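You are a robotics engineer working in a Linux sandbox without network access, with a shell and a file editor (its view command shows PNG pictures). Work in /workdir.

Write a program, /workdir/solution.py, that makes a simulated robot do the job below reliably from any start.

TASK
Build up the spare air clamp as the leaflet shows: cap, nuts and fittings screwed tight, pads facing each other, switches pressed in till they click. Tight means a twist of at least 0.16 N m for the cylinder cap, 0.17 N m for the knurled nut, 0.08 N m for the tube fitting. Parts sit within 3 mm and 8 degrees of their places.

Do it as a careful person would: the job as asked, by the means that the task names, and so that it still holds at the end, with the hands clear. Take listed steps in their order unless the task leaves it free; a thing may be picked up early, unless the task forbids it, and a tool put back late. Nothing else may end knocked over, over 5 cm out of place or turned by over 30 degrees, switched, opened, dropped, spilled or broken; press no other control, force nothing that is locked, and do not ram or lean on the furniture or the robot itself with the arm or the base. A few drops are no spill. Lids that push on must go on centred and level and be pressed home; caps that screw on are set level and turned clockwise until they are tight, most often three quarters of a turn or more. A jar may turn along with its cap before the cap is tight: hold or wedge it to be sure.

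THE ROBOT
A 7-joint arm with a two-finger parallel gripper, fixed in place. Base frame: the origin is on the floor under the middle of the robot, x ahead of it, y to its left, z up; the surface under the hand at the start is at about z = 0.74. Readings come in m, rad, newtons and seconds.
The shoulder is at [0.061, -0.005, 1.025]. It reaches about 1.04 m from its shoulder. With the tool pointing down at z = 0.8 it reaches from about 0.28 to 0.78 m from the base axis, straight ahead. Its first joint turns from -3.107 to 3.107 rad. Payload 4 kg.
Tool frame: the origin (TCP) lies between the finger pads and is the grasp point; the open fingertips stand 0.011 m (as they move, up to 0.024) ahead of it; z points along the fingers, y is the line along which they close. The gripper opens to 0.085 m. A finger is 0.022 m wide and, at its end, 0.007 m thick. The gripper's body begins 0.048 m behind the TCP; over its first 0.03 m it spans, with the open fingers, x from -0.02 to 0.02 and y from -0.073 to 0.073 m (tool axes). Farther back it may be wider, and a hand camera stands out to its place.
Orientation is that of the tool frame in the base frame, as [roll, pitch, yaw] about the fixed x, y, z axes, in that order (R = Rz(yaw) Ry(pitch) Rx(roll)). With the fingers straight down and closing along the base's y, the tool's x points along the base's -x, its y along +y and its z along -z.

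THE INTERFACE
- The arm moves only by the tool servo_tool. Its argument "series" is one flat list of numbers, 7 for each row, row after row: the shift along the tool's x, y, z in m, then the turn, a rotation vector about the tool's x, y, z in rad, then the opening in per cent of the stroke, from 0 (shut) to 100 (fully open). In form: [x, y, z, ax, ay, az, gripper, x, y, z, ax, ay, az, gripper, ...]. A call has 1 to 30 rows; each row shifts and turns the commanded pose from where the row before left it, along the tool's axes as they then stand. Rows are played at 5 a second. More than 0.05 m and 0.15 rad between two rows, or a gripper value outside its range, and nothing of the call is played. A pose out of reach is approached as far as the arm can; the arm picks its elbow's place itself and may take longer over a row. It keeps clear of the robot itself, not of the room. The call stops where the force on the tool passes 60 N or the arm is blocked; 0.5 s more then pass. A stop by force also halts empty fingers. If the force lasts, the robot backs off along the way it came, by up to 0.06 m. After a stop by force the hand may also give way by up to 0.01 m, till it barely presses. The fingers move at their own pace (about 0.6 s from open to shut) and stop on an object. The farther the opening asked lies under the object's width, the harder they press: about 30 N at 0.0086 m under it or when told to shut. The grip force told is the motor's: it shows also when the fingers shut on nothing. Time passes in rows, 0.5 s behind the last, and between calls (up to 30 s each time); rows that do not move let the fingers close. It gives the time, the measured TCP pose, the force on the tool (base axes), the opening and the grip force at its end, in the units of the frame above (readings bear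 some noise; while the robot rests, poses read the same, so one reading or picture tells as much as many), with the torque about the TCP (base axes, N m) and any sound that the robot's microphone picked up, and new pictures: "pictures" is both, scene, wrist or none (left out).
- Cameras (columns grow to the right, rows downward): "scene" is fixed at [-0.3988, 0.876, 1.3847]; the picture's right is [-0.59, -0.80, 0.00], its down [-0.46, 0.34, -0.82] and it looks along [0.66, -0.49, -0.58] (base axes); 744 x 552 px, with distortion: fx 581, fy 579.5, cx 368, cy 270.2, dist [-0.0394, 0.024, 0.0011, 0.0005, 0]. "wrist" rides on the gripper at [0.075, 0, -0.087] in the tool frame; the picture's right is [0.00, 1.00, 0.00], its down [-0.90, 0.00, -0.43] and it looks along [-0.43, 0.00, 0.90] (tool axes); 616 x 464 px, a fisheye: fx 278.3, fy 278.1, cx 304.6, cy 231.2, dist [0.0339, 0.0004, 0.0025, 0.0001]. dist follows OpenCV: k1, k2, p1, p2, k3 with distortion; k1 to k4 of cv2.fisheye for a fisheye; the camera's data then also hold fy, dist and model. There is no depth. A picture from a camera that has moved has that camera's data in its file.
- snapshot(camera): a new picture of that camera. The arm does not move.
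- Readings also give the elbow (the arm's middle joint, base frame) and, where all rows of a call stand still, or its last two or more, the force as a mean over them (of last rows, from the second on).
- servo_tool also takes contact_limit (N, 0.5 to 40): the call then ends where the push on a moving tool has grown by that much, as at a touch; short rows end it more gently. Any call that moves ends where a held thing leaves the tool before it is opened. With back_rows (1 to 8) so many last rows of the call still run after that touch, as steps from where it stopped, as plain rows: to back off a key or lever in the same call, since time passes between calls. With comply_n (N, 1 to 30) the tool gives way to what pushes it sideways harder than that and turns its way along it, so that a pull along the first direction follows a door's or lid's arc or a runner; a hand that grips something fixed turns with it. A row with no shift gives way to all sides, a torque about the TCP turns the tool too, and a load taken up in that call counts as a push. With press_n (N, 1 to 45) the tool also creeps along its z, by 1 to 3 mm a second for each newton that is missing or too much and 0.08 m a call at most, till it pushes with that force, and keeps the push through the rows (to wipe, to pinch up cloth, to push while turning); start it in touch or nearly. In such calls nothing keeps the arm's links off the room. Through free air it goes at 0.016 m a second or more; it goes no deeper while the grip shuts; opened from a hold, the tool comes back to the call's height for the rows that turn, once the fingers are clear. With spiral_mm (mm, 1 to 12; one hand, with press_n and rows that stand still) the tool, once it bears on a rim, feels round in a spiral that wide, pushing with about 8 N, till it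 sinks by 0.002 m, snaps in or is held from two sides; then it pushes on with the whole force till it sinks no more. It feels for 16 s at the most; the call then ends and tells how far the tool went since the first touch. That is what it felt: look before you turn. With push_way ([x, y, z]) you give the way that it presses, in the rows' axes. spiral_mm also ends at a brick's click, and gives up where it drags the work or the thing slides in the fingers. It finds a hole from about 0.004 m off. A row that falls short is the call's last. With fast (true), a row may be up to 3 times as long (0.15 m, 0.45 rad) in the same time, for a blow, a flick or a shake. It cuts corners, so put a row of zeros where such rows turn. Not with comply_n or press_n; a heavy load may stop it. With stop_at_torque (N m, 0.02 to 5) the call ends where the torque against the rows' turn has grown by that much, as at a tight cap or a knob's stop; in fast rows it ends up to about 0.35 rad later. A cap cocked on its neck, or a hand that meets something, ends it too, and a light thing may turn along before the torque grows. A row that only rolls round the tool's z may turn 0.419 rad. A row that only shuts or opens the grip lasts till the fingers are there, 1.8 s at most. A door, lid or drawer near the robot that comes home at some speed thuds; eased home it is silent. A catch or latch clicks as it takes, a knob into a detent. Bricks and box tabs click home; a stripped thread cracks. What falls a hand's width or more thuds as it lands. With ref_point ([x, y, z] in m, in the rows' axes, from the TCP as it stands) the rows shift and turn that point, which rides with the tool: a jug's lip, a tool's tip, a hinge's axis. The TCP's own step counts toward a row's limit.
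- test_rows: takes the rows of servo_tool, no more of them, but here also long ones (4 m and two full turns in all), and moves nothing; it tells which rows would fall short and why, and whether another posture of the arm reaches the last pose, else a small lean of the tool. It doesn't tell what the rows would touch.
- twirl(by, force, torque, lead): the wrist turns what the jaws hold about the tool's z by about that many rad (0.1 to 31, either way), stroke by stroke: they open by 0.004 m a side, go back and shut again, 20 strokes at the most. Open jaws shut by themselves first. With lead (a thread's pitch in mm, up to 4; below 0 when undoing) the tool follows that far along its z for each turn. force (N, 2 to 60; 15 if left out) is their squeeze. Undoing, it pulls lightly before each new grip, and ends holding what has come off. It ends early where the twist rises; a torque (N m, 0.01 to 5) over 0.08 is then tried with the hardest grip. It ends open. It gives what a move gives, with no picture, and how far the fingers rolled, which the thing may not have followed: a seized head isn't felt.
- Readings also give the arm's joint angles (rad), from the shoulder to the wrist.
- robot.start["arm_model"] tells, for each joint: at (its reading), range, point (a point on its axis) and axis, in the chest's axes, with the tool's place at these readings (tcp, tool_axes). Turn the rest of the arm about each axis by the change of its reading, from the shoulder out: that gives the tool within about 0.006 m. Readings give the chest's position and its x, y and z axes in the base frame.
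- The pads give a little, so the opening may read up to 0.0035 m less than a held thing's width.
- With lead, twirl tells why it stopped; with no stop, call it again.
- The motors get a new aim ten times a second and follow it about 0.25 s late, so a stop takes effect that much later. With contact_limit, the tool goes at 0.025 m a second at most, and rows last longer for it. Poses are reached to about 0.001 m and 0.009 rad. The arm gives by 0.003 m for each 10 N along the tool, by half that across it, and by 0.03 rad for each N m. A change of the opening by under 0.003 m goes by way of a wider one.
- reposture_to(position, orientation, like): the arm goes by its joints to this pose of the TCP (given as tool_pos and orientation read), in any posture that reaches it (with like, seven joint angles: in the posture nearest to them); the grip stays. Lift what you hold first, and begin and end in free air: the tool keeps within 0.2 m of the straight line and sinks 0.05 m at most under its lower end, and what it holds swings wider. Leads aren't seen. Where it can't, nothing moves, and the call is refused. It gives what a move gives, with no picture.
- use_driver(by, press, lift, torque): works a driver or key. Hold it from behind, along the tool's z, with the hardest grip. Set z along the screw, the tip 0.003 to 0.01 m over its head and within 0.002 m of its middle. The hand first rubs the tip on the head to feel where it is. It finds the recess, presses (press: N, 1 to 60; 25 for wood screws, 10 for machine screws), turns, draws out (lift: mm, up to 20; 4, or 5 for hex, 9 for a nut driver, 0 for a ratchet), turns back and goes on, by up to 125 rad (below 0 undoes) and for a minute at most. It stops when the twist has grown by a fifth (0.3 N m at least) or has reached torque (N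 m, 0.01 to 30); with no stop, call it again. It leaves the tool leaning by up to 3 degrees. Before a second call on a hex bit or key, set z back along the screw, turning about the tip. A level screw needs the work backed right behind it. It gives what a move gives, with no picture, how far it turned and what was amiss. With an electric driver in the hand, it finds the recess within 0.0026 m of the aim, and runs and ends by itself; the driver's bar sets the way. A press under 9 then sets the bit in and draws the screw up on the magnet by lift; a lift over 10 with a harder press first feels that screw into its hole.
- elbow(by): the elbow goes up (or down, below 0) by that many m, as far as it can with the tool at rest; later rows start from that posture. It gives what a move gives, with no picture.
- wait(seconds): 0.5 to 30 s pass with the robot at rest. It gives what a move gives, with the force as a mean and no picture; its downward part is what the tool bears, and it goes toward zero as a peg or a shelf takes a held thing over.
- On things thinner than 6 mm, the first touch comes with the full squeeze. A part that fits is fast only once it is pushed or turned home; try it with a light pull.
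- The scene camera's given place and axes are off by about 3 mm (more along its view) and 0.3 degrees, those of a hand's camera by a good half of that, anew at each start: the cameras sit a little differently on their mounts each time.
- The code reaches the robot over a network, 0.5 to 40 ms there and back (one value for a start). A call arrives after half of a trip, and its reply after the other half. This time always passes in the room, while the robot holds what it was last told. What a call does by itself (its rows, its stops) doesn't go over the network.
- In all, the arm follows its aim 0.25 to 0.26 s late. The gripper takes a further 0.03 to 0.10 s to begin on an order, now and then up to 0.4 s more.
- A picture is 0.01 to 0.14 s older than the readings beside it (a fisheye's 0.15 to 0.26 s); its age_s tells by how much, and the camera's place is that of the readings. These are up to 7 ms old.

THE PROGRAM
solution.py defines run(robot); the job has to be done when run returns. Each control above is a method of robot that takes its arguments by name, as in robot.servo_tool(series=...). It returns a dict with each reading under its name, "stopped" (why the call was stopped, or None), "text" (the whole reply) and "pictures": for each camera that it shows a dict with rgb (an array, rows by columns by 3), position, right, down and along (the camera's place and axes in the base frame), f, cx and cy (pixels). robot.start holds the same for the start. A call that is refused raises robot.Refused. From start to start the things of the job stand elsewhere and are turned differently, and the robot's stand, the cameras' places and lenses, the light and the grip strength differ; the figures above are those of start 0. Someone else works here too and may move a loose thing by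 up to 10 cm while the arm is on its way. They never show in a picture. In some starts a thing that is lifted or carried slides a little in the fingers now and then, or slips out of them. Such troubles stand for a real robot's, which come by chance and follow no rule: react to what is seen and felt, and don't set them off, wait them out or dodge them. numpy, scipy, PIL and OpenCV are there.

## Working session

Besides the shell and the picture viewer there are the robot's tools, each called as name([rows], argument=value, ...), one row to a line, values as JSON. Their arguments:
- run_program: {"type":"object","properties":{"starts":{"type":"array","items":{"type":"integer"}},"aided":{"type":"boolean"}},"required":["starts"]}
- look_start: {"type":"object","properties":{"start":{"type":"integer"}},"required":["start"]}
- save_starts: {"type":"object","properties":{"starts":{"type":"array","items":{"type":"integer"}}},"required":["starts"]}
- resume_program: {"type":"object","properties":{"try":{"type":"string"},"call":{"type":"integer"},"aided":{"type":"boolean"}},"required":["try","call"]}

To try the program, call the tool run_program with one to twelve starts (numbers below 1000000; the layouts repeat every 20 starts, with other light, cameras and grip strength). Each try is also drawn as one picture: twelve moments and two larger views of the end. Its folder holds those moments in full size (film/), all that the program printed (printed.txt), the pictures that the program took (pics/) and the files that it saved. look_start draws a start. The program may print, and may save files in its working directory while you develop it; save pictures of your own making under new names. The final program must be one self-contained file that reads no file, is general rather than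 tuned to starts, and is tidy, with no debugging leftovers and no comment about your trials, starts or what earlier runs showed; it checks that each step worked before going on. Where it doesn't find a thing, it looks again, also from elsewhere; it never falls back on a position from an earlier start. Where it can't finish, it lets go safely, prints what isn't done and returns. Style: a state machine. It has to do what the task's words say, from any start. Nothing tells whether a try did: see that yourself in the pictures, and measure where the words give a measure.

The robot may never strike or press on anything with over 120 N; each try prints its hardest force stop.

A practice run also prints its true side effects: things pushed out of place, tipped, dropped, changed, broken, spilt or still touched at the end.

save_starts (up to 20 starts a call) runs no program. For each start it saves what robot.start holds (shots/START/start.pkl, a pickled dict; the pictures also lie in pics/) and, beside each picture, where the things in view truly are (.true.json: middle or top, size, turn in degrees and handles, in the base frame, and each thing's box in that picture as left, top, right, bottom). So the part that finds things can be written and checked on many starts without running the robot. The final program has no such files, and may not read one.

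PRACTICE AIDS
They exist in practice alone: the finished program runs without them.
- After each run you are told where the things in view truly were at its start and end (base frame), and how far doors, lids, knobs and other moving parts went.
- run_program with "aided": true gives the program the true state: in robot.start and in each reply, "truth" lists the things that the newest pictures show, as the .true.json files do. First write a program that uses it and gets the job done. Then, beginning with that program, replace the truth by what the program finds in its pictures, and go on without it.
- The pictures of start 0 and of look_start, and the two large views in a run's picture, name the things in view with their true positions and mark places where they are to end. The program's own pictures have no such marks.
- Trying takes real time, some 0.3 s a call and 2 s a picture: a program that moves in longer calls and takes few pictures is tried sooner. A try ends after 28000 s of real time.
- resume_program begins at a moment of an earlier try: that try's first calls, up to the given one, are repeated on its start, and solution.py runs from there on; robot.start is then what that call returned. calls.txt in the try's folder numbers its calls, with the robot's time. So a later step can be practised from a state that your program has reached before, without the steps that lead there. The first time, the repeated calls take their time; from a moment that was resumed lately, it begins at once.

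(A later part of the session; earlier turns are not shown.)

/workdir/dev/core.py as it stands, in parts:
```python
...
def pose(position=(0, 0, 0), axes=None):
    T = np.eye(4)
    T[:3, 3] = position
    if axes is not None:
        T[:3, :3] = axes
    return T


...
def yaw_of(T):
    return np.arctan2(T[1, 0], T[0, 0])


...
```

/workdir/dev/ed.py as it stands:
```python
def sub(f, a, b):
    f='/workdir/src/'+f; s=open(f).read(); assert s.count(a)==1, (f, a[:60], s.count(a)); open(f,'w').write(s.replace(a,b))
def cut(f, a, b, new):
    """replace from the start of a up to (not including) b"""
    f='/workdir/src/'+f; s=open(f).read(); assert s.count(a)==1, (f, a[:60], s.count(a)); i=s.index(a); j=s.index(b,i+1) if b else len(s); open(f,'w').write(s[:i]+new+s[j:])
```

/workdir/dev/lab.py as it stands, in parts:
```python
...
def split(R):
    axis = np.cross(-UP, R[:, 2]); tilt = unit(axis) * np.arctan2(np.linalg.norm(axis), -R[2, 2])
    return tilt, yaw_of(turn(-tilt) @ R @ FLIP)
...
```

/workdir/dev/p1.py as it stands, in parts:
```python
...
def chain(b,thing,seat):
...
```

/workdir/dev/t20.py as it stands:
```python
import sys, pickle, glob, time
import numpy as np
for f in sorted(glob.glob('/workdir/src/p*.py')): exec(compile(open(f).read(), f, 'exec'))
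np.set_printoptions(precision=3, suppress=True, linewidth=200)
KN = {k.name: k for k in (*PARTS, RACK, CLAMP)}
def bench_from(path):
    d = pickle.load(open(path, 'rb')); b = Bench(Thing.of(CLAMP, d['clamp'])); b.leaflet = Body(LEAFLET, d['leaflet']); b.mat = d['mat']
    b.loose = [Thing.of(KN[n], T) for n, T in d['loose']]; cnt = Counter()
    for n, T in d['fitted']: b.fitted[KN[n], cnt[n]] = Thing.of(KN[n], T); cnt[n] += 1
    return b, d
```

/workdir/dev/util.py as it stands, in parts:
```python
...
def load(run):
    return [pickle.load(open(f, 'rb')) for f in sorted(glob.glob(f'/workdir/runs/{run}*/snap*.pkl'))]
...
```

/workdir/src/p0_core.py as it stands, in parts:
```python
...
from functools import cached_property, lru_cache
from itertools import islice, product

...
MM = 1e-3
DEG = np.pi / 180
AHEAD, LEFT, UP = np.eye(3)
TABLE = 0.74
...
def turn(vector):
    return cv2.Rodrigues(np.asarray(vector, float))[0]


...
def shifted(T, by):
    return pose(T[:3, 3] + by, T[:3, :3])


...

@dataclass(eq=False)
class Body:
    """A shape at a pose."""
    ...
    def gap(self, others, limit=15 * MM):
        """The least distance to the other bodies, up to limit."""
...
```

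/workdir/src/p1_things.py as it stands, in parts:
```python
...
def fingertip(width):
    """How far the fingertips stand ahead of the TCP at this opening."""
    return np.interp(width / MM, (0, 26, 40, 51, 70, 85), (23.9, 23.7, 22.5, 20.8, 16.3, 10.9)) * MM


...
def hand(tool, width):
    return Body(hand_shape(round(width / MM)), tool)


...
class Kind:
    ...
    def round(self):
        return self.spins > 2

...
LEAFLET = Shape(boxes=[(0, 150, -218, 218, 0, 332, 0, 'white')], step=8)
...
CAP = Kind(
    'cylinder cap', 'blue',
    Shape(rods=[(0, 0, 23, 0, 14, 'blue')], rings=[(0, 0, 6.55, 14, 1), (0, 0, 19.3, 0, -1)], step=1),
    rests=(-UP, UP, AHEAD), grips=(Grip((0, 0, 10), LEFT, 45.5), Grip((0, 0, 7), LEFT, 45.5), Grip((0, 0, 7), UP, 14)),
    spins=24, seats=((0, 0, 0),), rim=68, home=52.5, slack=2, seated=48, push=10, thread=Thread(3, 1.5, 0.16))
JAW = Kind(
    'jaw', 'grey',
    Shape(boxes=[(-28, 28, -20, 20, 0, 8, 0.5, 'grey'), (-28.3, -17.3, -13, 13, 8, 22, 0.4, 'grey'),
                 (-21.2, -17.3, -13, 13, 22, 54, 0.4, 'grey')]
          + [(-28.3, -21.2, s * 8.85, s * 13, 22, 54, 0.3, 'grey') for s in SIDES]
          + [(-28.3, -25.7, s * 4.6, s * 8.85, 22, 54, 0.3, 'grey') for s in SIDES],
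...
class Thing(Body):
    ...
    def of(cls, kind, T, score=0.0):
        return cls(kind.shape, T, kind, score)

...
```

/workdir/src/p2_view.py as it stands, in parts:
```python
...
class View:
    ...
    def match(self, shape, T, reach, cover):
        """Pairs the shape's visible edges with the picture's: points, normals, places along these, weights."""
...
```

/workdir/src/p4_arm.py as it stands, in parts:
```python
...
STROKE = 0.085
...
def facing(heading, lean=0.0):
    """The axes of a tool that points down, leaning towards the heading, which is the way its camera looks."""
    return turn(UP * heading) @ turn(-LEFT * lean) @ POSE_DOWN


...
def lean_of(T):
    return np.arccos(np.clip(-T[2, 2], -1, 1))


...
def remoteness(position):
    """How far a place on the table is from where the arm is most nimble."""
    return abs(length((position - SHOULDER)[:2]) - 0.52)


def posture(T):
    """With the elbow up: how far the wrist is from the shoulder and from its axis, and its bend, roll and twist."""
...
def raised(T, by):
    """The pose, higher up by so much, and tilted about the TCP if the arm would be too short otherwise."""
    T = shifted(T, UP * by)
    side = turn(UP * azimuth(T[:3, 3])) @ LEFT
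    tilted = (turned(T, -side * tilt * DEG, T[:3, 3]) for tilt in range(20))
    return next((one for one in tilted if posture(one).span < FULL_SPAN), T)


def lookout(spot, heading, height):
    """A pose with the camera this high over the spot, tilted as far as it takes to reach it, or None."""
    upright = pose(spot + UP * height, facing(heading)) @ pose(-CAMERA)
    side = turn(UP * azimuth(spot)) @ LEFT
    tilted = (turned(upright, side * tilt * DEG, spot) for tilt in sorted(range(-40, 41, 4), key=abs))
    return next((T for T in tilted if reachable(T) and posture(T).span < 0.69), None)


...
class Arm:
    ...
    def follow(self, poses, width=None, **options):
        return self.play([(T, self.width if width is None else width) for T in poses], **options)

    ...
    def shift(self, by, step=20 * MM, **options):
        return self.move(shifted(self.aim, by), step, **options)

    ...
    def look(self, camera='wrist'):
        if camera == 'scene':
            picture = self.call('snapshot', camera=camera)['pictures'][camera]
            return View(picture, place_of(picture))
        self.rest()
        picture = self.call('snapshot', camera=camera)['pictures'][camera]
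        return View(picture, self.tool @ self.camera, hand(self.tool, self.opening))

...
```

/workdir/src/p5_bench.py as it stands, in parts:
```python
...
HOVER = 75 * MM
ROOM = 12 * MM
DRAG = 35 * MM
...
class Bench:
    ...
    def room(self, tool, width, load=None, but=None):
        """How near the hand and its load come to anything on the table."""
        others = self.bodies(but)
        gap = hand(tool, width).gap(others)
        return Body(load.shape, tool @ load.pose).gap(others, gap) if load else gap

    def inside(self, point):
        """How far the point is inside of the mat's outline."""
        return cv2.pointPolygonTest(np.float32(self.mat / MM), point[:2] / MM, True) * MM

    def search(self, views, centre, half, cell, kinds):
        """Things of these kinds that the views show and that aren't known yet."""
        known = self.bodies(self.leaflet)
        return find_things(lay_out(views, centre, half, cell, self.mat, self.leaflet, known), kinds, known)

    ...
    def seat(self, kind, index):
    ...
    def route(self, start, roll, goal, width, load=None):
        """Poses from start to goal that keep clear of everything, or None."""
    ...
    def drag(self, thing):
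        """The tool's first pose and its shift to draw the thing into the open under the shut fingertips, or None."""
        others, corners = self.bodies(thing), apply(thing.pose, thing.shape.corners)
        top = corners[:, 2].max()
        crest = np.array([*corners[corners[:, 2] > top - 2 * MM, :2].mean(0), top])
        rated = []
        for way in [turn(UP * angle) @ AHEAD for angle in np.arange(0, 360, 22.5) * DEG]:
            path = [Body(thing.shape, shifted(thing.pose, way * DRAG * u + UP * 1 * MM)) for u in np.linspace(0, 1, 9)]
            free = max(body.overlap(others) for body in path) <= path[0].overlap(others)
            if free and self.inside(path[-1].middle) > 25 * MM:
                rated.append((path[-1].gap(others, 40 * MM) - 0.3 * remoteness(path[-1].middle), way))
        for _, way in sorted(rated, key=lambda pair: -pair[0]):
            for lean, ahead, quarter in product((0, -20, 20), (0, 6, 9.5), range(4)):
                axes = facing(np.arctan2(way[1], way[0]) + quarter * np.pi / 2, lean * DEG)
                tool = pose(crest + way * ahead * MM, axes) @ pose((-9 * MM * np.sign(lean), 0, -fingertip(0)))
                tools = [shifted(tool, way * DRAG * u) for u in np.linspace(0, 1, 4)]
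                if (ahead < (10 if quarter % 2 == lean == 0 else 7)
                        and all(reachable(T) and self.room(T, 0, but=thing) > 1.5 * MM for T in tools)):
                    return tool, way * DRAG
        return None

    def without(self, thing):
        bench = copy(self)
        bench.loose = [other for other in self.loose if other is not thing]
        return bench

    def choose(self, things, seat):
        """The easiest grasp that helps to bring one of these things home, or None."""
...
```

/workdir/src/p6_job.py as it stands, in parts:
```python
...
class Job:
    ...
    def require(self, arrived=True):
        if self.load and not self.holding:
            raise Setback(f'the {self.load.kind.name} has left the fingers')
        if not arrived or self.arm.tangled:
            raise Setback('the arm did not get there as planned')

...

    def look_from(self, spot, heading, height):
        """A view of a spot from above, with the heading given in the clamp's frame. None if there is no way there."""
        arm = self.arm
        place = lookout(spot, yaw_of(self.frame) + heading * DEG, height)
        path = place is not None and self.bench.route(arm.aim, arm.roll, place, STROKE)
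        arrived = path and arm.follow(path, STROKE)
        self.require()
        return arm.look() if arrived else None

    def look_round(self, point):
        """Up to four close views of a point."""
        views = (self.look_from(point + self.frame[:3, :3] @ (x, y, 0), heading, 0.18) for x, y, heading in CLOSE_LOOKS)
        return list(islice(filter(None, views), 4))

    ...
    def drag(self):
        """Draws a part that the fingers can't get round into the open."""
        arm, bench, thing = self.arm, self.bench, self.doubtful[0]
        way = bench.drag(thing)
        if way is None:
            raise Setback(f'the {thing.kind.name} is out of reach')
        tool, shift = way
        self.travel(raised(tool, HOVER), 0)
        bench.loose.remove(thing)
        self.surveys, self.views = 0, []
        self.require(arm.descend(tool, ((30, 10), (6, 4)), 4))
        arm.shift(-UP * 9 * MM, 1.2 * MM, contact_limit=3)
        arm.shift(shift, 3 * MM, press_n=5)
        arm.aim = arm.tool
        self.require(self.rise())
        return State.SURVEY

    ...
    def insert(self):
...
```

run_program(starts=[76,77,78,79,80,81,82,83,84,85,86,87])

```text
start 76: the program ran to its end; ended at 992 s after 477 calls; force stops 0; side effects: none; picture: runs/031_start76/film.png
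truly, at the start (base frame, m): brass piston middle [0.499, 0.415, 0.765], turned 67.0 degrees; piston spring middle [0.716, 0.422, 0.747], turned -99.0 degrees; clamp jaw middle [0.502, 0.492, 0.767], turned -95.0 degrees; grip pad middle [0.691, 0.055, 0.759], turned -5.0 degrees; clamp jaw middle [0.605, 0.517, 0.767], turned 34.0 degrees; grip pad middle [0.726, 0.158, 0.759], turned -12.0 degrees; cylinder cap middle [0.431, 0.519, 0.747], turned 86.0 degrees; knurled nut middle [0.58, 0.131, 0.747], turned -5.0 degrees; tube fitting middle [0.525, 0.004, 0.755], turned 174.0 degrees; reed switch middle [0.47, 0.197, 0.759], turned -90.0 degrees; knurled nut middle [0.515, 0.175, 0.747], turned 119.0 degrees; tube fitting middle [0.72, 0.317, 0.755], turned 87.0 degrees; reed switch middle [0.47, 0.157, 0.759], turned -90.0 degrees
truly, at the end (base frame, m): brass piston middle [0.629, 0.287, 0.791], turned 48.0 degrees; clamp jaw middle [0.63, 0.226, 0.815], turned -90.0 degrees; grip pad middle [0.629, 0.322, 0.829], turned 89.0 degrees; clamp jaw middle [0.63, 0.35, 0.815], turned 89.0 degrees; grip pad middle [0.63, 0.253, 0.829], turned -90.0 degrees; cylinder cap middle [0.63, 0.287, 0.795], turned 73.0 degrees; knurled nut middle [0.63, 0.365, 0.803], turned 44.0 degrees; tube fitting middle [0.568, 0.319, 0.778], turned 174.0 degrees; reed switch middle [0.669, 0.268, 0.783], turned -90.0 degrees; knurled nut middle [0.63, 0.209, 0.803], turned -12.0 degrees; tube fitting middle [0.568, 0.255, 0.778], turned 57.0 degrees; reed switch middle [0.669, 0.306, 0.783], turned -89.0 degrees; leaflet middle [0.88, 0.319, 0.873], turned -92.0 degrees; red plug middle [0.618, -0.101, 0.746], turned -90.0 degrees
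The air clamp is built up.

start 77: the program ran to its end; ended at 1085 s after 526 calls; force stops 0; side effects: none; picture: runs/031_start77/film.png
truly, at the start (base frame, m): brass piston middle [0.068, 0.599, 0.765], turned -15.0 degrees; piston spring middle [0.322, 0.344, 0.747], turned -108.0 degrees; clamp jaw middle [0.319, 0.662, 0.767], turned -37.0 degrees; grip pad middle [0.479, 0.498, 0.759], turned -161.0 degrees; clamp jaw middle [0.157, 0.658, 0.767], turned -44.0 degrees; grip pad middle [0.457, 0.311, 0.759], turned 140.0 degrees; cylinder cap middle [0.243, 0.823, 0.747], turned -89.0 degrees; knurled nut middle [0.404, 0.582, 0.747], turned -47.0 degrees; tube fitting middle [0.182, 0.455, 0.755], turned 124.0 degrees; reed switch middle [0.264, 0.33, 0.759], turned -45.0 degrees; knurled nut middle [0.144, 0.58, 0.747], turned 112.0 degrees; tube fitting middle [0.344, 0.604, 0.748], turned 137.0 degrees; reed switch middle [0.292, 0.302, 0.759], turned -45.0 degrees
truly, at the end (base frame, m): brass piston middle [0.313, 0.507, 0.791], turned -40.0 degrees; clamp jaw middle [0.357, 0.463, 0.815], turned -45.0 degrees; grip pad middle [0.338, 0.482, 0.829], turned -45.0 degrees; clamp jaw middle [0.27, 0.551, 0.815], turned 135.0 degrees; grip pad middle [0.289, 0.531, 0.829], turned 135.0 degrees; cylinder cap middle [0.313, 0.507, 0.795], turned 101.0 degrees; knurled nut middle [0.258, 0.562, 0.803], turned -5.0 degrees; tube fitting middle [0.292, 0.441, 0.778], turned 92.0 degrees; reed switch middle [0.327, 0.548, 0.783], turned -44.0 degrees; knurled nut middle [0.368, 0.452, 0.803], turned -33.0 degrees; tube fitting middle [0.247, 0.486, 0.778], turned -77.0 degrees; reed switch middle [0.354, 0.521, 0.783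], turned -46.0 degrees; leaflet middle [0.496, 0.69, 0.873], turned -45.0 degrees; red plug middle [0.579, 0.224, 0.746], turned -45.0 degrees
The air clamp is built up.

start 78: the program ran to its end; ended at 922 s after 456 calls; force stops 0; side effects: none; picture: runs/031_start78/film.png
truly, at the start (base frame, m): brass piston middle [0.356, 0.593, 0.765], turned 7.0 degrees; piston spring middle [0.294, 0.511, 0.747], turned 22.0 degrees; clamp jaw middle [0.394, 0.518, 0.767], turned 122.0 degrees; grip pad middle [0.55, 0.022, 0.759], turned -112.0 degrees; clamp jaw middle [0.465, 0.475, 0.767], turned 124.0 degrees; grip pad middle [0.625, 0.155, 0.759], turned 120.0 degrees; cylinder cap middle [0.244, 0.445, 0.747], turned 176.0 degrees; knurled nut middle [0.267, 0.327, 0.747], turned 6.0 degrees; tube fitting middle [0.566, 0.073, 0.755], turned 122.0 degrees; reed switch middle [0.441, 0.153, 0.759], turned -45.0 degrees; knurled nut middle [0.622, 0.334, 0.747], turned 105.0 degrees; tube fitting middle [0.346, 0.286, 0.755], turned -43.0 degrees; reed switch middle [0.469, 0.125, 0.759], turned -45.0 degrees
truly, at the end (base frame, m): brass piston middle [0.491, 0.33, 0.791], turned -15.0 degrees; clamp jaw middle [0.446, 0.374, 0.815], turned 135.0 degrees; grip pad middle [0.515, 0.305, 0.829], turned -44.0 degrees; clamp jaw middle [0.534, 0.286, 0.815], turned -45.0 degrees; grip pad middle [0.466, 0.355, 0.829], turned 135.0 degrees; cylinder cap middle [0.49, 0.33, 0.795], turned 140.0 degrees; knurled nut middle [0.435, 0.385, 0.803], turned -127.0 degrees; tube fitting middle [0.469, 0.264, 0.778], turned 150.0 degrees; reed switch middle [0.531, 0.344, 0.783], turned -43.0 degrees; knurled nut middle [0.545, 0.275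, 0.803], turned -1.0 degrees; tube fitting middle [0.424, 0.309, 0.778], turned -42.0 degrees; reed switch middle [0.504, 0.371, 0.783], turned -43.0 degrees; leaflet middle [0.663, 0.489, 0.873], turned -46.0 degrees; red plug middle [0.756, 0.047, 0.746], turned -45.0 degrees
The air clamp is built up.

start 79: the program ran to its end; ended at 951 s after 456 calls; force stops 0; side effects: none; picture: runs/031_start79/film.png
truly, at the start (base frame, m): brass piston middle [0.499, 0.544, 0.765], turned -160.0 degrees; piston spring middle [0.413, 0.204, 0.747], turned -83.0 degrees; clamp jaw middle [0.552, 0.461, 0.767], turned -115.0 degrees; grip pad middle [0.468, 0.084, 0.759], turned -92.0 degrees; clamp jaw middle [0.402, 0.361, 0.767], turned 172.0 degrees; grip pad middle [0.378, 0.004, 0.759], turned -155.0 degrees; cylinder cap middle [0.518, 0.138, 0.747], turned 82.0 degrees; knurled nut middle [0.523, 0.011, 0.747], turned -166.0 degrees; tube fitting middle [0.627, 0.085, 0.755], turned 80.0 degrees; reed switch middle [0.37, 0.197, 0.759], turned -90.0 degrees; knurled nut middle [0.607, 0.151, 0.747], turned -50.0 degrees; tube fitting middle [0.313, 0.28, 0.755], turned -99.0 degrees; reed switch middle [0.37, 0.157, 0.759], turned -90.0 degrees
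truly, at the end (base frame, m): brass piston middle [0.529, 0.287, 0.791], turned -174.0 degrees; clamp jaw middle [0.53, 0.226, 0.815], turned -90.0 degrees; grip pad middle [0.53, 0.321, 0.829], turned 90.0 degrees; clamp jaw middle [0.53, 0.349, 0.815], turned 90.0 degrees; grip pad middle [0.53, 0.253, 0.829], turned -91.0 degrees; cylinder cap middle [0.53, 0.287, 0.795], turned 54.0 degrees; knurled nut middle [0.53, 0.365, 0.803], turned -100.0 degrees; tube fitting middle [0.468, 0.255, 0.778], turned 65.0 degrees; reed switch middle [0.569, 0.268, 0.783], turned -89.0 degrees; knurled nut middle [0.53, 0.209, 0.803], turned 14.0 degrees; tube fitting middle [0.468, 0.319, 0.778], turned -143.0 degrees; reed switch middle [0.569, 0.306, 0.783], turned -90.0 degrees; leaflet middle [0.776, 0.274, 0.873], turned -88.0 degrees; red plug middle [0.518, -0.101, 0.746], turned -90.0 degrees
The air clamp is built up.

start 80: the program ran to its end; ended at 1031 s after 503 calls; force stops 0; side effects: none; picture: runs/031_start80/film.png
truly, at the start (base frame, m): brass piston middle [0.108, 0.402, 0.765], turned 49.0 degrees; piston spring middle [0.125, 0.657, 0.747], turned -126.0 degrees; clamp jaw middle [0.062, 0.737, 0.767], turned -23.0 degrees; grip pad middle [0.199, 0.758, 0.759], turned -67.0 degrees; clamp jaw middle [0.132, 0.79, 0.767], turned 158.0 degrees; grip pad middle [0.325, 0.649, 0.759], turned 155.0 degrees; cylinder cap middle [0.269, 0.688, 0.747], turned 157.0 degrees; knurled nut middle [0.366, 0.559, 0.747], turned -101.0 degrees; tube fitting middle [0.379, 0.469, 0.755], turned -9.0 degrees; reed switch middle [0.193, 0.401, 0.759], turned -45.0 degrees; knurled nut middle [0.395, 0.284, 0.747], turned 42.0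 degrees; tube fitting middle [0.071, 0.533, 0.755], turned -111.0 degrees; reed switch middle [0.221, 0.373, 0.759], turned -45.0 degrees; red plug middle [0.508, 0.295, 0.746], turned -45.0 degrees; red plug middle [0.54, 0.264, 0.746], turned -45.0 degrees; red lead middle [0.449, 0.203, 0.743]
truly, at the end (base frame, m): brass piston middle [0.242, 0.578, 0.791], turned 36.0 degrees; clamp jaw middle [0.198, 0.621, 0.815], turned 135.0 degrees; grip pad middle [0.268, 0.554, 0.829], turned -45.0 degrees; clamp jaw middle [0.287, 0.534, 0.815], turned -45.0 degrees; grip pad middle [0.218, 0.602, 0.829], turned 135.0 degrees; cylinder cap middle [0.243, 0.578, 0.795], turned -152.0 degrees; knurled nut middle [0.298, 0.523, 0.803], turned 157.0 degrees; tube fitting middle [0.221, 0.511, 0.778], turned -27.0 degrees; reed switch middle [0.284, 0.592, 0.783], turned -46.0 degrees; knurled nut middle [0.187, 0.633, 0.803], turned 105.0 degrees; tube fitting middle [0.176, 0.556, 0.778], turned -155.0 degrees; reed switch middle [0.257, 0.619, 0.783], turned -45.0 degrees; leaflet middle [0.428, 0.745, 0.873], turned -45.0 degrees; red plug middle [0.508, 0.295, 0.746], turned -45.0 degrees
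The air clamp is built up.

start 81: the program ran to its end; ended at 988 s after 469 calls; force stops 0; side effects: none; picture: runs/031_start81/film.png
truly, at the start (base frame, m): brass piston middle [0.408, 0.317, 0.765], turned 167.0 degrees; piston spring middle [0.257, 0.55, 0.747], turned 90.0 degrees; clamp jaw middle [0.156, 0.628, 0.767], turned -158.0 degrees; grip pad middle [0.571, 0.401, 0.759], turned -148.0 degrees; clamp jaw middle [0.21, 0.811, 0.767], turned -79.0 degrees; grip pad middle [0.53, 0.493, 0.759], turned 107.0 degrees; cylinder cap middle [0.144, 0.73, 0.747], turned -52.0 degrees; knurled nut middle [0.267, 0.709, 0.747], turned 107.0 degrees; tube fitting middle [0.414, 0.424, 0.755], turned 36.0 degrees; reed switch middle [0.334, 0.401, 0.759], turned -45.0 degrees; knurled nut middle [0.258, 0.656, 0.747], turned 136.0 degrees; tube fitting middle [0.466, 0.468, 0.755], turned -6.0 degrees; reed switch middle [0.363, 0.373, 0.759], turned -45.0 degrees
truly, at the end (base frame, m): brass piston middle [0.384, 0.578, 0.791], turned -176.0 degrees; clamp jaw middle [0.34, 0.622, 0.815], turned 135.0 degrees; grip pad middle [0.408, 0.554, 0.829], turned -46.0 degrees; clamp jaw middle [0.427, 0.534, 0.815], turned -45.0 degrees; grip pad middle [0.36, 0.603, 0.829], turned 136.0 degrees; cylinder cap middle [0.384, 0.578, 0.795], turned -80.0 degrees; knurled nut middle [0.439, 0.523, 0.803], turned -40.0 degrees; tube fitting middle [0.317, 0.556, 0.778], turned -8.0 degrees; reed switch middle [0.425, 0.592, 0.783], turned -44.0 degrees; knurled nut middle [0.329, 0.633, 0.803], turned -56.0 degrees; tube fitting middle [0.363, 0.511, 0.778], turned 67.0 degrees; reed switch middle [0.398, 0.619, 0.783], turned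 -44.0 degrees; leaflet middle [0.538, 0.767, 0.873], turned -43.0 degrees; red plug middle [0.65, 0.295, 0.746], turned -45.0 degrees
The air clamp is built up.

start 82: the program ran to its end; ended at 992 s after 493 calls; force stops 0; side effects: none; picture: runs/031_start82/film.png
truly, at the start (base frame, m): brass piston middle [0.305, 0.281, 0.765], turned -37.0 degrees; piston spring middle [0.525, 0.55, 0.747], turned 33.0 degrees; clamp jaw middle [0.57, 0.455, 0.767], turned -101.0 degrees; grip pad middle [0.368, 0.321, 0.759], turned -42.0 degrees; clamp jaw middle [0.415, 0.459, 0.767], turned 173.0 degrees; grip pad middle [0.719, 0.081, 0.759], turned 144.0 degrees; cylinder cap middle [0.33, 0.504, 0.747], turned -74.0 degrees; knurled nut middle [0.343, 0.052, 0.747], turned 7.0 degrees; tube fitting middle [0.441, 0.164, 0.755], turned 114.0 degrees; reed switch middle [0.37, 0.197, 0.759], turned -90.0 degrees; knurled nut middle [0.448, 0.082, 0.747], turned 162.0 degrees; tube fitting middle [0.476, 0.004, 0.755], turned -118.0 degrees; reed switch middle [0.37, 0.157, 0.759], turned -90.0 degrees
truly, at the end (base frame, m): brass piston middle [0.53, 0.287, 0.791], turned -50.0 degrees; clamp jaw middle [0.53, 0.225, 0.815], turned -90.0 degrees; grip pad middle [0.53, 0.322, 0.829], turned 89.0 degrees; clamp jaw middle [0.53, 0.349, 0.815], turned 90.0 degrees; grip pad middle [0.531, 0.252, 0.829], turned -90.0 degrees; cylinder cap middle [0.53, 0.287, 0.795], turned -102.0 degrees; knurled nut middle [0.53, 0.209, 0.803], turned 52.0 degrees; tube fitting middle [0.468, 0.255, 0.778], turned 68.0 degrees; reed switch middle [0.569, 0.268, 0.783], turned -89.0 degrees; knurled nut middle [0.53, 0.365, 0.803], turned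 -149.0 degrees; tube fitting middle [0.468, 0.319, 0.778], turned -117.0 degrees; reed switch middle [0.569, 0.306, 0.783], turned -90.0 degrees; leaflet middle [0.786, 0.355, 0.873], turned -91.0 degrees; red plug middle [0.518, -0.101, 0.746], turned -90.0 degrees
The air clamp is built up.

start 83: the program ran to its end; ended at 1093 s after 535 calls; force stops 0; side effects: none; picture: runs/031_start83/film.png
truly, at the start (base frame, m): brass piston middle [0.496, 0.513, 0.765], turned -119.0 degrees; piston spring middle [0.423, 0.165, 0.747], turned 13.0 degrees; clamp jaw middle [0.64, 0.276, 0.767], turned -106.0 degrees; grip pad middle [0.617, 0.474, 0.759], turned -41.0 degrees; clamp jaw middle [0.605, 0.561, 0.767], turned -122.0 degrees; grip pad middle [0.348, 0.069, 0.759], turned -118.0 degrees; cylinder cap middle [0.39, 0.553, 0.747], turned 8.0 degrees; knurled nut middle [0.479, 0.132, 0.747], turned 85.0 degrees; tube fitting middle [0.353, 0.384, 0.755], turned -141.0 degrees; reed switch middle [0.37, 0.247, 0.759], turned -90.0 degrees; knurled nut middle [0.531, 0.089, 0.747], turned 42.0 degrees; tube fitting middle [0.43, 0.397, 0.755], turned -41.0 degrees; reed switch middle [0.37, 0.207, 0.759], turned -90.0 degrees
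truly, at the end (base frame, m): brass piston middle [0.53, 0.337, 0.791], turned -128.0 degrees; clamp jaw middle [0.53, 0.399, 0.815], turned 90.0 degrees; grip pad middle [0.53, 0.303, 0.829], turned -91.0 degrees; clamp jaw middle [0.529, 0.275, 0.815], turned -91.0 degrees; grip pad middle [0.53, 0.372, 0.829], turned 90.0 degrees; cylinder cap middle [0.53, 0.337, 0.795], turned -15.0 degrees; knurled nut middle [0.53, 0.415, 0.803], turned 129.0 degrees; tube fitting middle [0.468, 0.369, 0.778], turned 162.0 degrees; reed switch middle [0.569, 0.318, 0.783], turned -89.0 degrees; knurled nut middle [0.53, 0.259, 0.803], turned 86.0 degrees; tube fitting middle [0.468, 0.305, 0.778], turned -41.0 degrees; reed switch middle [0.569, 0.356, 0.783], turned -90.0 degrees; leaflet middle [0.789, 0.361, 0.873], turned -92.0 degrees; red plug middle [0.518, -0.051, 0.746], turned -90.0 degrees
align: the grip pad has left the fingers
The air clamp is built up.

start 84: the program ran to its end; ended at 938 s after 460 calls; force stops 0; side effects: none; picture: runs/031_start84/film.png
truly, at the start (base frame, m): brass piston middle [0.315, 0.363, 0.765], turned 175.0 degrees; piston spring middle [0.624, 0.331, 0.747], turned -3.0 degrees; clamp jaw middle [0.348, 0.505, 0.767], turned 24.0 degrees; grip pad middle [0.367, 0.342, 0.759], turned -45.0 degrees; clamp jaw middle [0.456, 0.572, 0.767], turned 32.0 degrees; grip pad middle [0.452, 0.161, 0.759], turned -105.0 degrees; cylinder cap middle [0.346, 0.624, 0.747], turned -161.0 degrees; knurled nut middle [0.636, 0.411, 0.747], turned 55.0 degrees; tube fitting middle [0.508, 0.235, 0.755], turned -165.0 degrees; reed switch middle [0.441, 0.224, 0.759], turned -45.0 degrees; knurled nut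 middle [0.704, 0.282, 0.747], turned -177.0 degrees; tube fitting middle [0.617, 0.099, 0.755], turned -151.0 degrees; reed switch middle [0.469, 0.196, 0.759], turned -45.0 degrees
truly, at the end (base frame, m): brass piston middle [0.49, 0.401, 0.791], turned 159.0 degrees; clamp jaw middle [0.534, 0.357, 0.815], turned -44.0 degrees; grip pad middle [0.466, 0.426, 0.829], turned 135.0 degrees; clamp jaw middle [0.446, 0.445, 0.815], turned 135.0 degrees; grip pad middle [0.514, 0.376, 0.829], turned -44.0 degrees; cylinder cap middle [0.49, 0.401, 0.795], turned 179.0 degrees; knurled nut middle [0.435, 0.456, 0.803], turned -48.0 degrees; tube fitting middle [0.469, 0.334, 0.778], turned -168.0 degrees; reed switch middle [0.531, 0.415, 0.783], turned -45.0 degrees; knurled nut middle [0.545, 0.346, 0.803], turned 83.0 degrees; tube fitting middle [0.424, 0.38, 0.778], turned -120.0 degrees; reed switch middle [0.504, 0.442, 0.783], turned -45.0 degrees; leaflet middle [0.651, 0.62, 0.873], turned -45.0 degrees; red plug middle [0.756, 0.118, 0.746], turned -45.0 degrees
The air clamp is built up.

start 85: the program ran to its end; ended at 1005 s after 475 calls; force stops 0; side effects: none; picture: runs/031_start85/film.png
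truly, at the start (base frame, m): brass piston middle [0.123, 0.556, 0.765], turned -44.0 degrees; piston spring middle [0.06, 0.571, 0.747], turned -154.0 degrees; clamp jaw middle [0.147, 0.731, 0.767], turned 135.0 degrees; grip pad middle [0.47, 0.464, 0.759], turned -156.0 degrees; clamp jaw middle [0.305, 0.739, 0.767], turned 84.0 degrees; grip pad middle [0.449, 0.43, 0.759], turned 44.0 degrees; cylinder cap middle [0.027, 0.697, 0.747], turned 92.0 degrees; knurled nut middle [0.363, 0.421, 0.747], turned 86.0 degrees; tube fitting middle [0.089, 0.638, 0.755], turned -116.0 degrees; reed switch middle [0.228, 0.436, 0.759], turned -45.0 degrees; knurled nut middle [0.38, 0.68, 0.747], turned -167.0 degrees; tube fitting middle [0.428, 0.381, 0.755], turned -102.0 degrees; reed switch middle [0.257, 0.408, 0.759], turned -45.0 degrees; red lead middle [0.484, 0.239, 0.743]; grey lead middle [0.55, 0.172, 0.743]; red plug middle [0.544, 0.33, 0.746], turned -45.0 degrees
truly, at the end (base frame, m): brass piston middle [0.278, 0.613, 0.791], turned -63.0 degrees; clamp jaw middle [0.234, 0.656, 0.815], turned 135.0 degrees; grip pad middle [0.303, 0.589, 0.829], turned -45.0 degrees; clamp jaw middle [0.322, 0.569, 0.815], turned -46.0 degrees; grip pad middle [0.253, 0.637, 0.829], turned 136.0 degrees; cylinder cap middle [0.278, 0.613, 0.795], turned 75.0 degrees; knurled nut middle [0.223, 0.668, 0.803], turned 137.0 degrees; tube fitting middle [0.257, 0.547, 0.778], turned -164.0 degrees; reed switch middle [0.319, 0.627, 0.783], turned -46.0 degrees; knurled nut middle [0.333, 0.558, 0.803], turned -161.0 degrees; tube fitting middle [0.211, 0.592, 0.778], turned -101.0 degrees; reed switch middle [0.292, 0.654, 0.783], turned -44.0 degrees; leaflet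 middle [0.461, 0.796, 0.873], turned -45.0 degrees; red plug middle [0.544, 0.33, 0.746], turned -45.0 degrees
The air clamp is built up.

start 86: the program ran to its end; ended at 1358 s after 661 calls; force stops 0; side effects: none; picture: runs/031_start86/film.png
truly, at the start (base frame, m): brass piston middle [0.341, 0.335, 0.765], turned 153.0 degrees; piston spring middle [0.553, 0.42, 0.747], turned 172.0 degrees; clamp jaw middle [0.264, 0.355, 0.767], turned 44.0 degrees; grip pad middle [0.448, 0.455, 0.759], turned 153.0 degrees; clamp jaw middle [0.351, 0.467, 0.767], turned -81.0 degrees; grip pad middle [0.701, 0.215, 0.759], turned 103.0 degrees; cylinder cap middle [0.462, 0.686, 0.747], turned 173.0 degrees; knurled nut middle [0.562, 0.046, 0.747], turned 111.0 degrees; tube fitting middle [0.241, 0.485, 0.755], turned 77.0 degrees; reed switch middle [0.441, 0.153, 0.759], turned -45.0 degrees; knurled nut middle [0.615, 0.348, 0.747], turned 165.0 degrees; tube fitting middle [0.546, 0.171, 0.748], turned 9.0 degrees; reed switch middle [0.469, 0.125, 0.759], turned -45.0 degrees; red lead middle [0.696, -0.044, 0.743]
truly, at the end (base frame, m): brass piston middle [0.491, 0.33, 0.791], turned 146.0 degrees; clamp jaw middle [0.446, 0.375, 0.815], turned 135.0 degrees; grip pad middle [0.515, 0.306, 0.829], turned -45.0 degrees; clamp jaw middle [0.534, 0.286, 0.815], turned -45.0 degrees; grip pad middle [0.466, 0.355, 0.829], turned 135.0 degrees; cylinder cap middle [0.49, 0.33, 0.795], turned 17.0 degrees; knurled nut middle [0.545, 0.275, 0.803], turned 39.0 degrees; tube fitting middle [0.469, 0.264, 0.778], turned 45.0 degrees; reed switch middle [0.531, 0.344, 0.783], turned -45.0 degrees; knurled nut middle [0.435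, 0.385, 0.803], turned 65.0 degrees; tube fitting middle [0.424, 0.309, 0.778], turned 36.0 degrees; reed switch middle [0.504, 0.371, 0.783], turned -44.0 degrees; leaflet middle [0.67, 0.497, 0.873], turned -44.0 degrees; red plug middle [0.756, 0.047, 0.746], turned -45.0 degrees
pick: the fingers missed the jaw
A tube fitting is missing; looking again.
A tube fitting is missing; looking again.
The air clamp is built up.

start 87: the program ran to its end; ended at 1143 s after 580 calls; force stops 0; side effects: none; picture: runs/031_start87/film.png
truly, at the start (base frame, m): brass piston middle [0.36, 0.458, 0.765], turned -140.0 degrees; piston spring middle [0.625, 0.471, 0.747], turned 155.0 degrees; clamp jaw middle [0.648, 0.283, 0.767], turned -113.0 degrees; grip pad middle [0.45, 0.0, 0.759], turned 154.0 degrees; clamp jaw middle [0.723, 0.5, 0.767], turned 152.0 degrees; grip pad middle [0.621, 0.418, 0.759], turned -23.0 degrees; cylinder cap middle [0.423, 0.378, 0.747], turned -79.0 degrees; knurled nut middle [0.58, 0.015, 0.747], turned 108.0 degrees; tube fitting middle [0.584, 0.155, 0.748], turned -170.0 degrees; reed switch middle [0.37, 0.197, 0.759], turned -90.0 degrees; knurled nut middle [0.414, 0.14, 0.747], turned -140.0 degrees; tube fitting middle [0.519, -0.013, 0.755], turned -161.0 degrees; reed switch middle [0.37, 0.157, 0.759], turned -90.0 degrees; red plug middle [0.518, -0.101, 0.746], turned -90.0 degrees; red lead middle [0.411, -0.123, 0.743]
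truly, at the end (base frame, m): brass piston middle [0.53, 0.287, 0.791], turned -167.0 degrees; clamp jaw middle [0.53, 0.349, 0.815], turned 90.0 degrees; grip pad middle [0.53, 0.253, 0.829], turned -91.0 degrees; clamp jaw middle [0.529, 0.225, 0.815], turned -91.0 degrees; grip pad middle [0.53, 0.322, 0.829], turned 90.0 degrees; cylinder cap middle [0.53, 0.287, 0.795], turned -43.0 degrees; knurled nut middle [0.53, 0.365, 0.803], turned 161.0 degrees; tube fitting middle [0.468, 0.319, 0.778], turned 79.0 degrees; reed switch middle [0.569, 0.306, 0.783], turned -88.0 degrees; knurled nut middle [0.53, 0.209, 0.803], turned -83.0 degrees; tube fitting middle [0.468, 0.255, 0.778], turned -175.0 degrees; reed switch middle [0.569, 0.268, 0.783], turned -90.0 degrees; leaflet middle [0.799, 0.214, 0.873], turned -90.0 degrees; red plug middle [0.518, -0.101, 0.746], turned -90.0 degrees
insert: the jaw does not slide in
The air clamp is built up.
```

```bash
cd /workdir; sed -n 153,168p runs/030_start67/printed.txt | cut -c1-200; python3 - <<'E'
exec(open('/workdir/dev/t20.py').read())
for i in range(17,63):
    b, d = bench_from(f'runs/030_start67/snap{i:03d}.pkl')
    g = hand(d['tool'], d['opening']).gap([b.leaflet], 0.1)
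    if g < 0.012: print(i, d['state'], 'gap to leaflet', round(g*1000,1), 'leaflet', b.leaflet.pose[:2,3], round(yaw_of(b.leaflet.pose)/DEG))
E
echo; head -c 1500 runs/031_start83/calls.txt; echo; ls runs/031_start83 runs/031_start83/film
```

```text
APPROACH jaw t244
    t251 n22 p[202.8 205.  116.9] e[ 0.   0.4 -0.2] F[-0.6, 0.7, -0.5] Tz0.0 o48.6/0.1 
    snap 18
  SEEN jaw moved[ 56.  -19.9   0. ] score 0.62
CHOOSE jaw t252
EXAMINE jaw t252
    t266 n10 p[212.6 176.2  91.7] e[-0.9  2.3 12.4] F[-6.8, -1.7, 11.6] Tz-0.24 o83.8/0.0 
    snap 19
    t269 n9 p[129.1 253.2  89.6] e[-0.2  0.3  1.3] F[-0.3, -0.8, 0.9] Tz0.01 o85.3/0.1 
    snap 20
    t273 n8 p[137.6 105.1 103.4] e[-0.6  0.5 -1.2] F[-0.1, 1.4, 0.7] Tz0.01 o85.3/0.1 
    snap 21
    t279 n21 p[218.7 171.  107.3] e[-0.3  6.5 19.9] F[-9.6, 0.6, 18.0] Tz-0.3 o85.3/0.1 
    snap 22
  IDENT jaw n4 at[249. 193.  27.] exp 0.62 -> [249. 193.  27.] tilt 0.0 score 0.59 cpu 54
CHOOSE jaw t280
19 EXAMINE gap to leaflet 0.0 leaflet [0.704 0.211] 0
22 EXAMINE gap to leaflet 7.9 leaflet [0.704 0.211] 0
29 EXAMINE gap to leaflet 3.2 leaflet [0.686 0.232] -7
41 EXAMINE gap to leaflet 2.3 leaflet [0.686 0.232] -7
44 EXAMINE gap to leaflet 5.7 leaflet [0.686 0.232] -7
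53 EXAMINE gap to leaflet 1.8 leaflet [0.686 0.232] -7
56 EXAMINE gap to leaflet 0.0 leaflet [0.686 0.232] -7

1 7.2 s servo_tool
2 8.2 s wait
3 8.2 s snapshot
4 10.9 s servo_tool
5 11.9 s wait
6 11.9 s snapshot
7 14.5 s servo_tool
8 15.5 s wait
9 15.5 s snapshot
10 19.4 s servo_tool
11 20.4 s wait
12 20.4 s snapshot
13 26.2 s servo_tool
14 27.2 s wait
15 27.2 s snapshot
16 30.8 s servo_tool
17 31.8 s wait
18 31.8 s snapshot
19 44.0 s servo_tool
20 45.0 s wait
21 45.0 s snapshot
22 47.1 s servo_tool
23 49.4 s servo_tool
24 50.9 s servo_tool
25 52.3 s servo_tool
26 53.4 s servo_tool
27 54.3 s servo_tool
28 56.2 s servo_tool
29 58.7 s servo_tool
30 59.8 s wait
31 59.8 s snapshot
32 60.5 s servo_tool
33 61.8 s servo_tool
34 63.0 s servo_tool
35 63.9 s servo_tool
36 70.4 s servo_tool
37 71.1 s servo_tool
38 71.8 s servo_tool
39 72.7 s servo_tool
40 74.6 s servo_tool
41 75.6 s wait
42 75.7 s snapshot
43 78.6 s servo_tool
44 79.6 s wait
45 79.6 s snapshot
46 81.3 s servo_tool
47 83.6 s servo_tool
48 85.1 s servo_tool
49 86.4 s servo_tool
50 87.3 s servo_tool
51 88.3 s servo_tool
52 90.2 s servo_tool
53 92.7 s servo_tool
54 93.7 s wait
55 93.7 s snapshot
56 94.5 s servo_tool
57 95.8 s servo_tool
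58 97.1 s servo_tool
59 98.2 s servo_tool
60 103.2 s servo_tool
61 103.9 s servo_tool
62 104.8 s servo_tool
63 106.7 s servo_tool
64 107.7 s wait
65 107.7 s snapshot
66 111.1 s servo_tool
67 112.1 s wait
68 112.1 s snapshot
69 113.7 s servo_tool
70 116.0 s servo_tool
71 117.5 s servo_tool
72 118.8 s servo_tool
73 119.7 s servo_tool
74 121.3 s servo_tool
75 123.3 s servo_tool
76 126.0 s servo_tool
77 
runs/031_start83:
calls.txt
film
film.png
pics
printed.txt
solution.py

runs/031_start83/film:
00_0s.png
01_44s.png
02_81s.png
03_117s.png
04_177s.png
05_251s.png
06_389s.png
07_538s.png
08_709s.png
09_835s.png
10_982s.png
11_1093s.png
```

```bash
cd /workdir && python3 - <<'E'
exec(open('/workdir/dev/t20.py').read())
for f in sorted(glob.glob('runs/02[78]_*/snap*.pkl') + glob.glob('runs/030_*/snap*.pkl')):
    d = pickle.load(open(f,'rb'))
    if d['state'] not in ('SURVEY','EXAMINE','INSPECT','CHECK') or 'start67' in f: continue
    if d['leaflet'] is None:
        e = pickle.load(open(f[:-7]+'007.pkl','rb')); lf = e['leaflet']
    else: lf = d['leaflet']
    g = hand(d['tool'], d['opening']).gap([Body(LEAFLET, lf)], 0.1)
    if g < 0.015: print(f, d['state'], round(g*1000,1))
E
```

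```text
(no output)
```

```bash
cd /workdir && python3 - <<'E'
import sys; sys.path.insert(0,'dev')
from ed import *
cut('p6_job.py','    def look_from(self, spot, heading, height):','    def look_round(','''    def look_from(self, spot, heading, height):
        """A view of a spot from above, with the heading given in the clamp's frame. None if there is no way there."""
        arm, bench = self.arm, self.bench
        places = (lookout(spot, yaw_of(self.frame) + heading * DEG, height + more) for more in (0, 0.03, 0.06))
        place = next((T for T in places if T is not None and bench.room(T, STROKE) > ROOM), None)
        path = place is not None and bench.route(arm.aim, arm.roll, place, STROKE)
        arrived = path and arm.follow(path, STROKE)
        self.require()
        return arm.look() if arrived else None

''')
sub('p6_job.py',"        arm.shift(shift, 3 * MM, press_n=5)\n","        arm.shift(shift, 3 * MM, press_n=5, push_way=(-tool[2, :3]).tolist())\n")
cut('p5_bench.py','            if free and self.inside(path[-1].middle) > 25 * MM:','    def without(','''            if free and self.inside(path[-1].middle) > min(25 * MM, self.inside(thing.middle) + DRAG / 2):
                rated.append((path[-1].gap(others, 40 * MM) - 0.3 * remoteness(path[-1].middle), way))
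        ways = [way for _, way in sorted(rated, key=lambda pair: -pair[0])]
        for lean, way in product(np.array((0, 20, 35, 50)) * DEG, ways):
            for tool in touches(crest, way, lean):
                tools = [shifted(tool, way * DRAG * u) for u in np.linspace(0, 1, 4)]
                above = (raised(T, by) for T in tools[::3] for by in (HOVER / 2, HOVER))
                if all(map(reachable, tools)) and all(self.room(T, 0, but=thing) > 1.5 * MM for T in chain(tools, above)):
                    return tool, way * DRAG
        return None

''')
sub('p5_bench.py','''@dataclass
class Seat:''','''def touches(point, way, lean):
    """Poses of a tool with this lean whose shut fingertips bear on the point, or reach back to it along the way."""
    for ahead, eighth, quarter in product((0, 6, 9.5), range(8 if lean else 1), range(4)):
        if ahead < 7 or quarter % 2 == lean == 0:
            tilt = turn(UP * eighth * np.pi / 4) @ way * lean
            axes = turn(tilt) @ facing(np.arctan2(way[1], way[0]) + quarter * np.pi / 2)
            lowest = np.clip(-5 * axes[2, :2], -1, 1) * (9, 6) * MM
            yield pose(point + way * ahead * MM, axes) @ pose((*-lowest, -fingertip(0)))


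@dataclass
class Seat:''')
sub('p0_core.py','from itertools import islice, product','from itertools import chain, islice, product')
E
cat > dev/t22.py <<'E'
exec(open('/workdir/dev/t20.py').read())
def solve(b, thing, seat, tag=''):
    out = []
    for i in range(6):
        t = time.time(); g = b.choose([thing], seat)
        if g: out.append(f'GRASP l{lean_of(g.tool)/DEG:.0f} room{b.room(g.tool, g.opening, but=thing)*1000:.0f} hover{b.room(raised(g.tool, HOVER), g.opening)*1000:.0f} {time.time()-t:.0f}s'); break
        w = b.drag(thing)
        if not w: out.append(f'NONE {time.time()-t:.0f}s'); break
        T, s = w; S = lookout(b.clamp.middle * (1,1,0) + UP*TABLE, yaw_of(b.clamp.pose) + np.pi, 0.22)
        out.append(f'drag {(s[:2]*1000).round()} l{lean_of(T)/DEG:.0f} y{np.arcsin(T[2,1])/DEG:.0f} room{b.room(T,0,but=thing)*1000:.0f} route {b.route(S, posture(S).roll, raised(T, HOVER), STROKE) is not None}/{b.route(S, posture(S).roll, raised(T, HOVER), 0) is not None} {time.time()-t:.0f}s')
        b = b.without(thing); thing = Thing.of(thing.kind, shifted(thing.pose, s)); b.loose = b.loose + [thing]
    print(tag, thing.kind.name, ' | '.join(out), flush=True)
E
python3 - <<'E'
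exec(open('/workdir/dev/t22.py').read())
b, d = bench_from('runs/030_start67/snap018.pkl'); b2, _ = bench_from('runs/030_start67/snap033.pkl')
jaw = [t for t in b2.loose if t.kind is JAW][0]; b.loose = [t for t in b.loose if t.kind is not JAW] + [jaw]
print(b.mat, b.inside(jaw.middle), jaw.gap([b.leaflet], 0.1))
solve(b, jaw, b.seat(JAW, 1))
b, d = bench_from('runs/030_start66/snap012.pkl')
for c in pickle.load(open('dev/mc1.pkl','rb')):
    cap = Thing.of(CAP, c[3]); b.loose = [t for t in b.loose if t.kind is not CAP] + [cap]
    solve(b, cap, b.seat(CAP, 0), b.inside(cap.middle))
E
```

```text
[[ 0.755 -0.083]
 [ 0.795  0.477]
 [ 0.795  0.489]
 [ 0.777  0.579]
 [ 0.771  0.594]
 [ 0.765  0.606]
 [ 0.762  0.609]
 [ 0.726  0.612]
 [ 0.576  0.615]
 [ 0.381  0.615]
 [ 0.297  0.612]
 [ 0.297 -0.083]] 0.0159005126953125 0.01969399964519092
 jaw drag [-35.   0.] l35 y35 room15 route True/True 2s | GRASP l38 room4 hover15 1s
-0.08018359911850244 cylinder cap drag [-35.   0.] l35 y24 room2 route True/True 2s | GRASP l30 room10 hover10 1s
-0.08435276426795782 cylinder cap GRASP l45 room13 hover13 1s
```

```bash
cd /workdir && cat > dev/ff.py <<'E'
import glob,re,sys,numpy as np
for r in sys.argv[1:]:
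  for f in sorted(glob.glob(f'/workdir/runs/{r}_*/printed.txt')):
    st=''; out=[]; top=0
    for l in open(f):
        if re.match(r'[A-Z_]{4,} ',l): st=l.strip()
        m=re.search(r' F(\[.*?\])',l)
        if m:
            F=np.linalg.norm(eval(m.group(1))); top=max(top,F)
            if st.split()[0] in ('FIND_CLAMP','SURVEY','EXAMINE','INSPECT','APPROACH','ALIGN','CHECK','PARK','RECOVER') and F>5.5: out.append(f'{st}:{F:.0f}')
    if out or top>30: print(f.split('/')[-2], f'max {top:.0f}', out[:6])
E
python3 dev/ff.py 027 028 030; grep -v "^    \|^\s*$" runs/030_start66/printed.txt | grep -A45 -m1 "^CHOOSE tube fitting" | cut -c1-250
```

```text
030_start67 max 23 ['EXAMINE jaw t252:14', 'EXAMINE jaw t252:20', 'RECOVER jaw t280:20', 'EXAMINE jaw t343:13', 'EXAMINE jaw t343:23', 'RECOVER jaw t369:13']
CHOOSE tube fitting t818
A tube fitting is missing; looking again.
SURVEY tube fitting t818
  FOUND 0.6667617812459274 [('switch rack', [-160.0, -70.0, 6.0], 0.86), ('reed switch', [-160.0, -130.0, 19.0], 0.59), ('reed switch', [-160.0, -90.0, 19.0], 0.64), ('tube fitting', [-68.0, 286.0, 15.0], 0.45)]
EXAMINE tube fitting t847
  IDENT tube fitting n10 at[ 25. -18.  52.] exp None -> NONE cpu 22
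  IDENT tube fitting n10 at[25. 18. 52.] exp None -> NONE cpu 26
  IDENT tube fitting n10 at[26. 76. 52.] exp None -> NONE cpu 22
  IDENT tube fitting n10 at[ 50. 100.  10.] exp None -> NONE cpu 18
INSPECT tube fitting t987
CHOOSE tube fitting t987
A tube fitting is missing; looking again.
SURVEY tube fitting t987
  FOUND 0.6667617812459274 [('switch rack', [-160.0, -70.0, 6.0], 0.72), ('reed switch', [-160.0, -130.0, 19.0], 0.54), ('reed switch', [-160.0, -90.0, 19.0], 0.66), ('tube fitting', [-67.0, 285.0, 15.0], 0.59), ('tube fitting', [-74.0, -152.0, 8.0],
EXAMINE tube fitting t1036
  IDENT tube fitting n12 at[ -74. -152.    8.] exp 0.46 -> [ -73. -152.    8.] tilt 90.0 score 0.48 cpu 17
CHOOSE tube fitting t1066
  GRASP[ -84. -168.   23.] g0 l-60 r0 d3.1 open 33 cost 2.5 cpu 2 goal [-120. -240.   15.] l30 t0
PICK tube fitting t1066
SET_DOWN tube fitting t1098
  LOAD tube fitting shift 0.9 score 0.48
EXAMINE tube fitting t1117
  IDENT tube fitting n4 at[-120. -240.   15.] exp 0.0 -> [-121. -239.   15.] tilt 0.0 score 0.55 cpu 14
CHOOSE tube fitting t1135
  GRASP[-121. -239.   36.] g0 l0 r0 d6.0 open 33 cost 0.3 cpu 1
PICK tube fitting t1135
ALIGN tube fitting t1164
  LOAD tube fitting shift -0.1 score 0.78
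INSERT tube fitting t1169
SCREW tube fitting t1176
TIGHTEN tube fitting t1222
RELEASE tube fitting t1242
CHECK tube fitting t1246
  SEAT tube fitting at[-62.2  32.   23.1] yaw 0.0 score 0.65
CHOOSE tube fitting t1247
APPROACH tube fitting t1247
  SEEN tube fitting moved[0.6 0.6 0. ] score 0.55
  GRASP[-67. 285.  36.] g0 l0 r0 d6.0 open 33 cost 0.3 cpu 1
PICK tube fitting t1252
ALIGN tube fitting t1263
  LOAD tube fitting shift -1.1 score 0.74
INSERT tube fitting t1268
SCREW tube fitting t1275
TIGHTEN tube fitting t1322
RELEASE tube fitting t1349
CHECK tube fitting t1353
```

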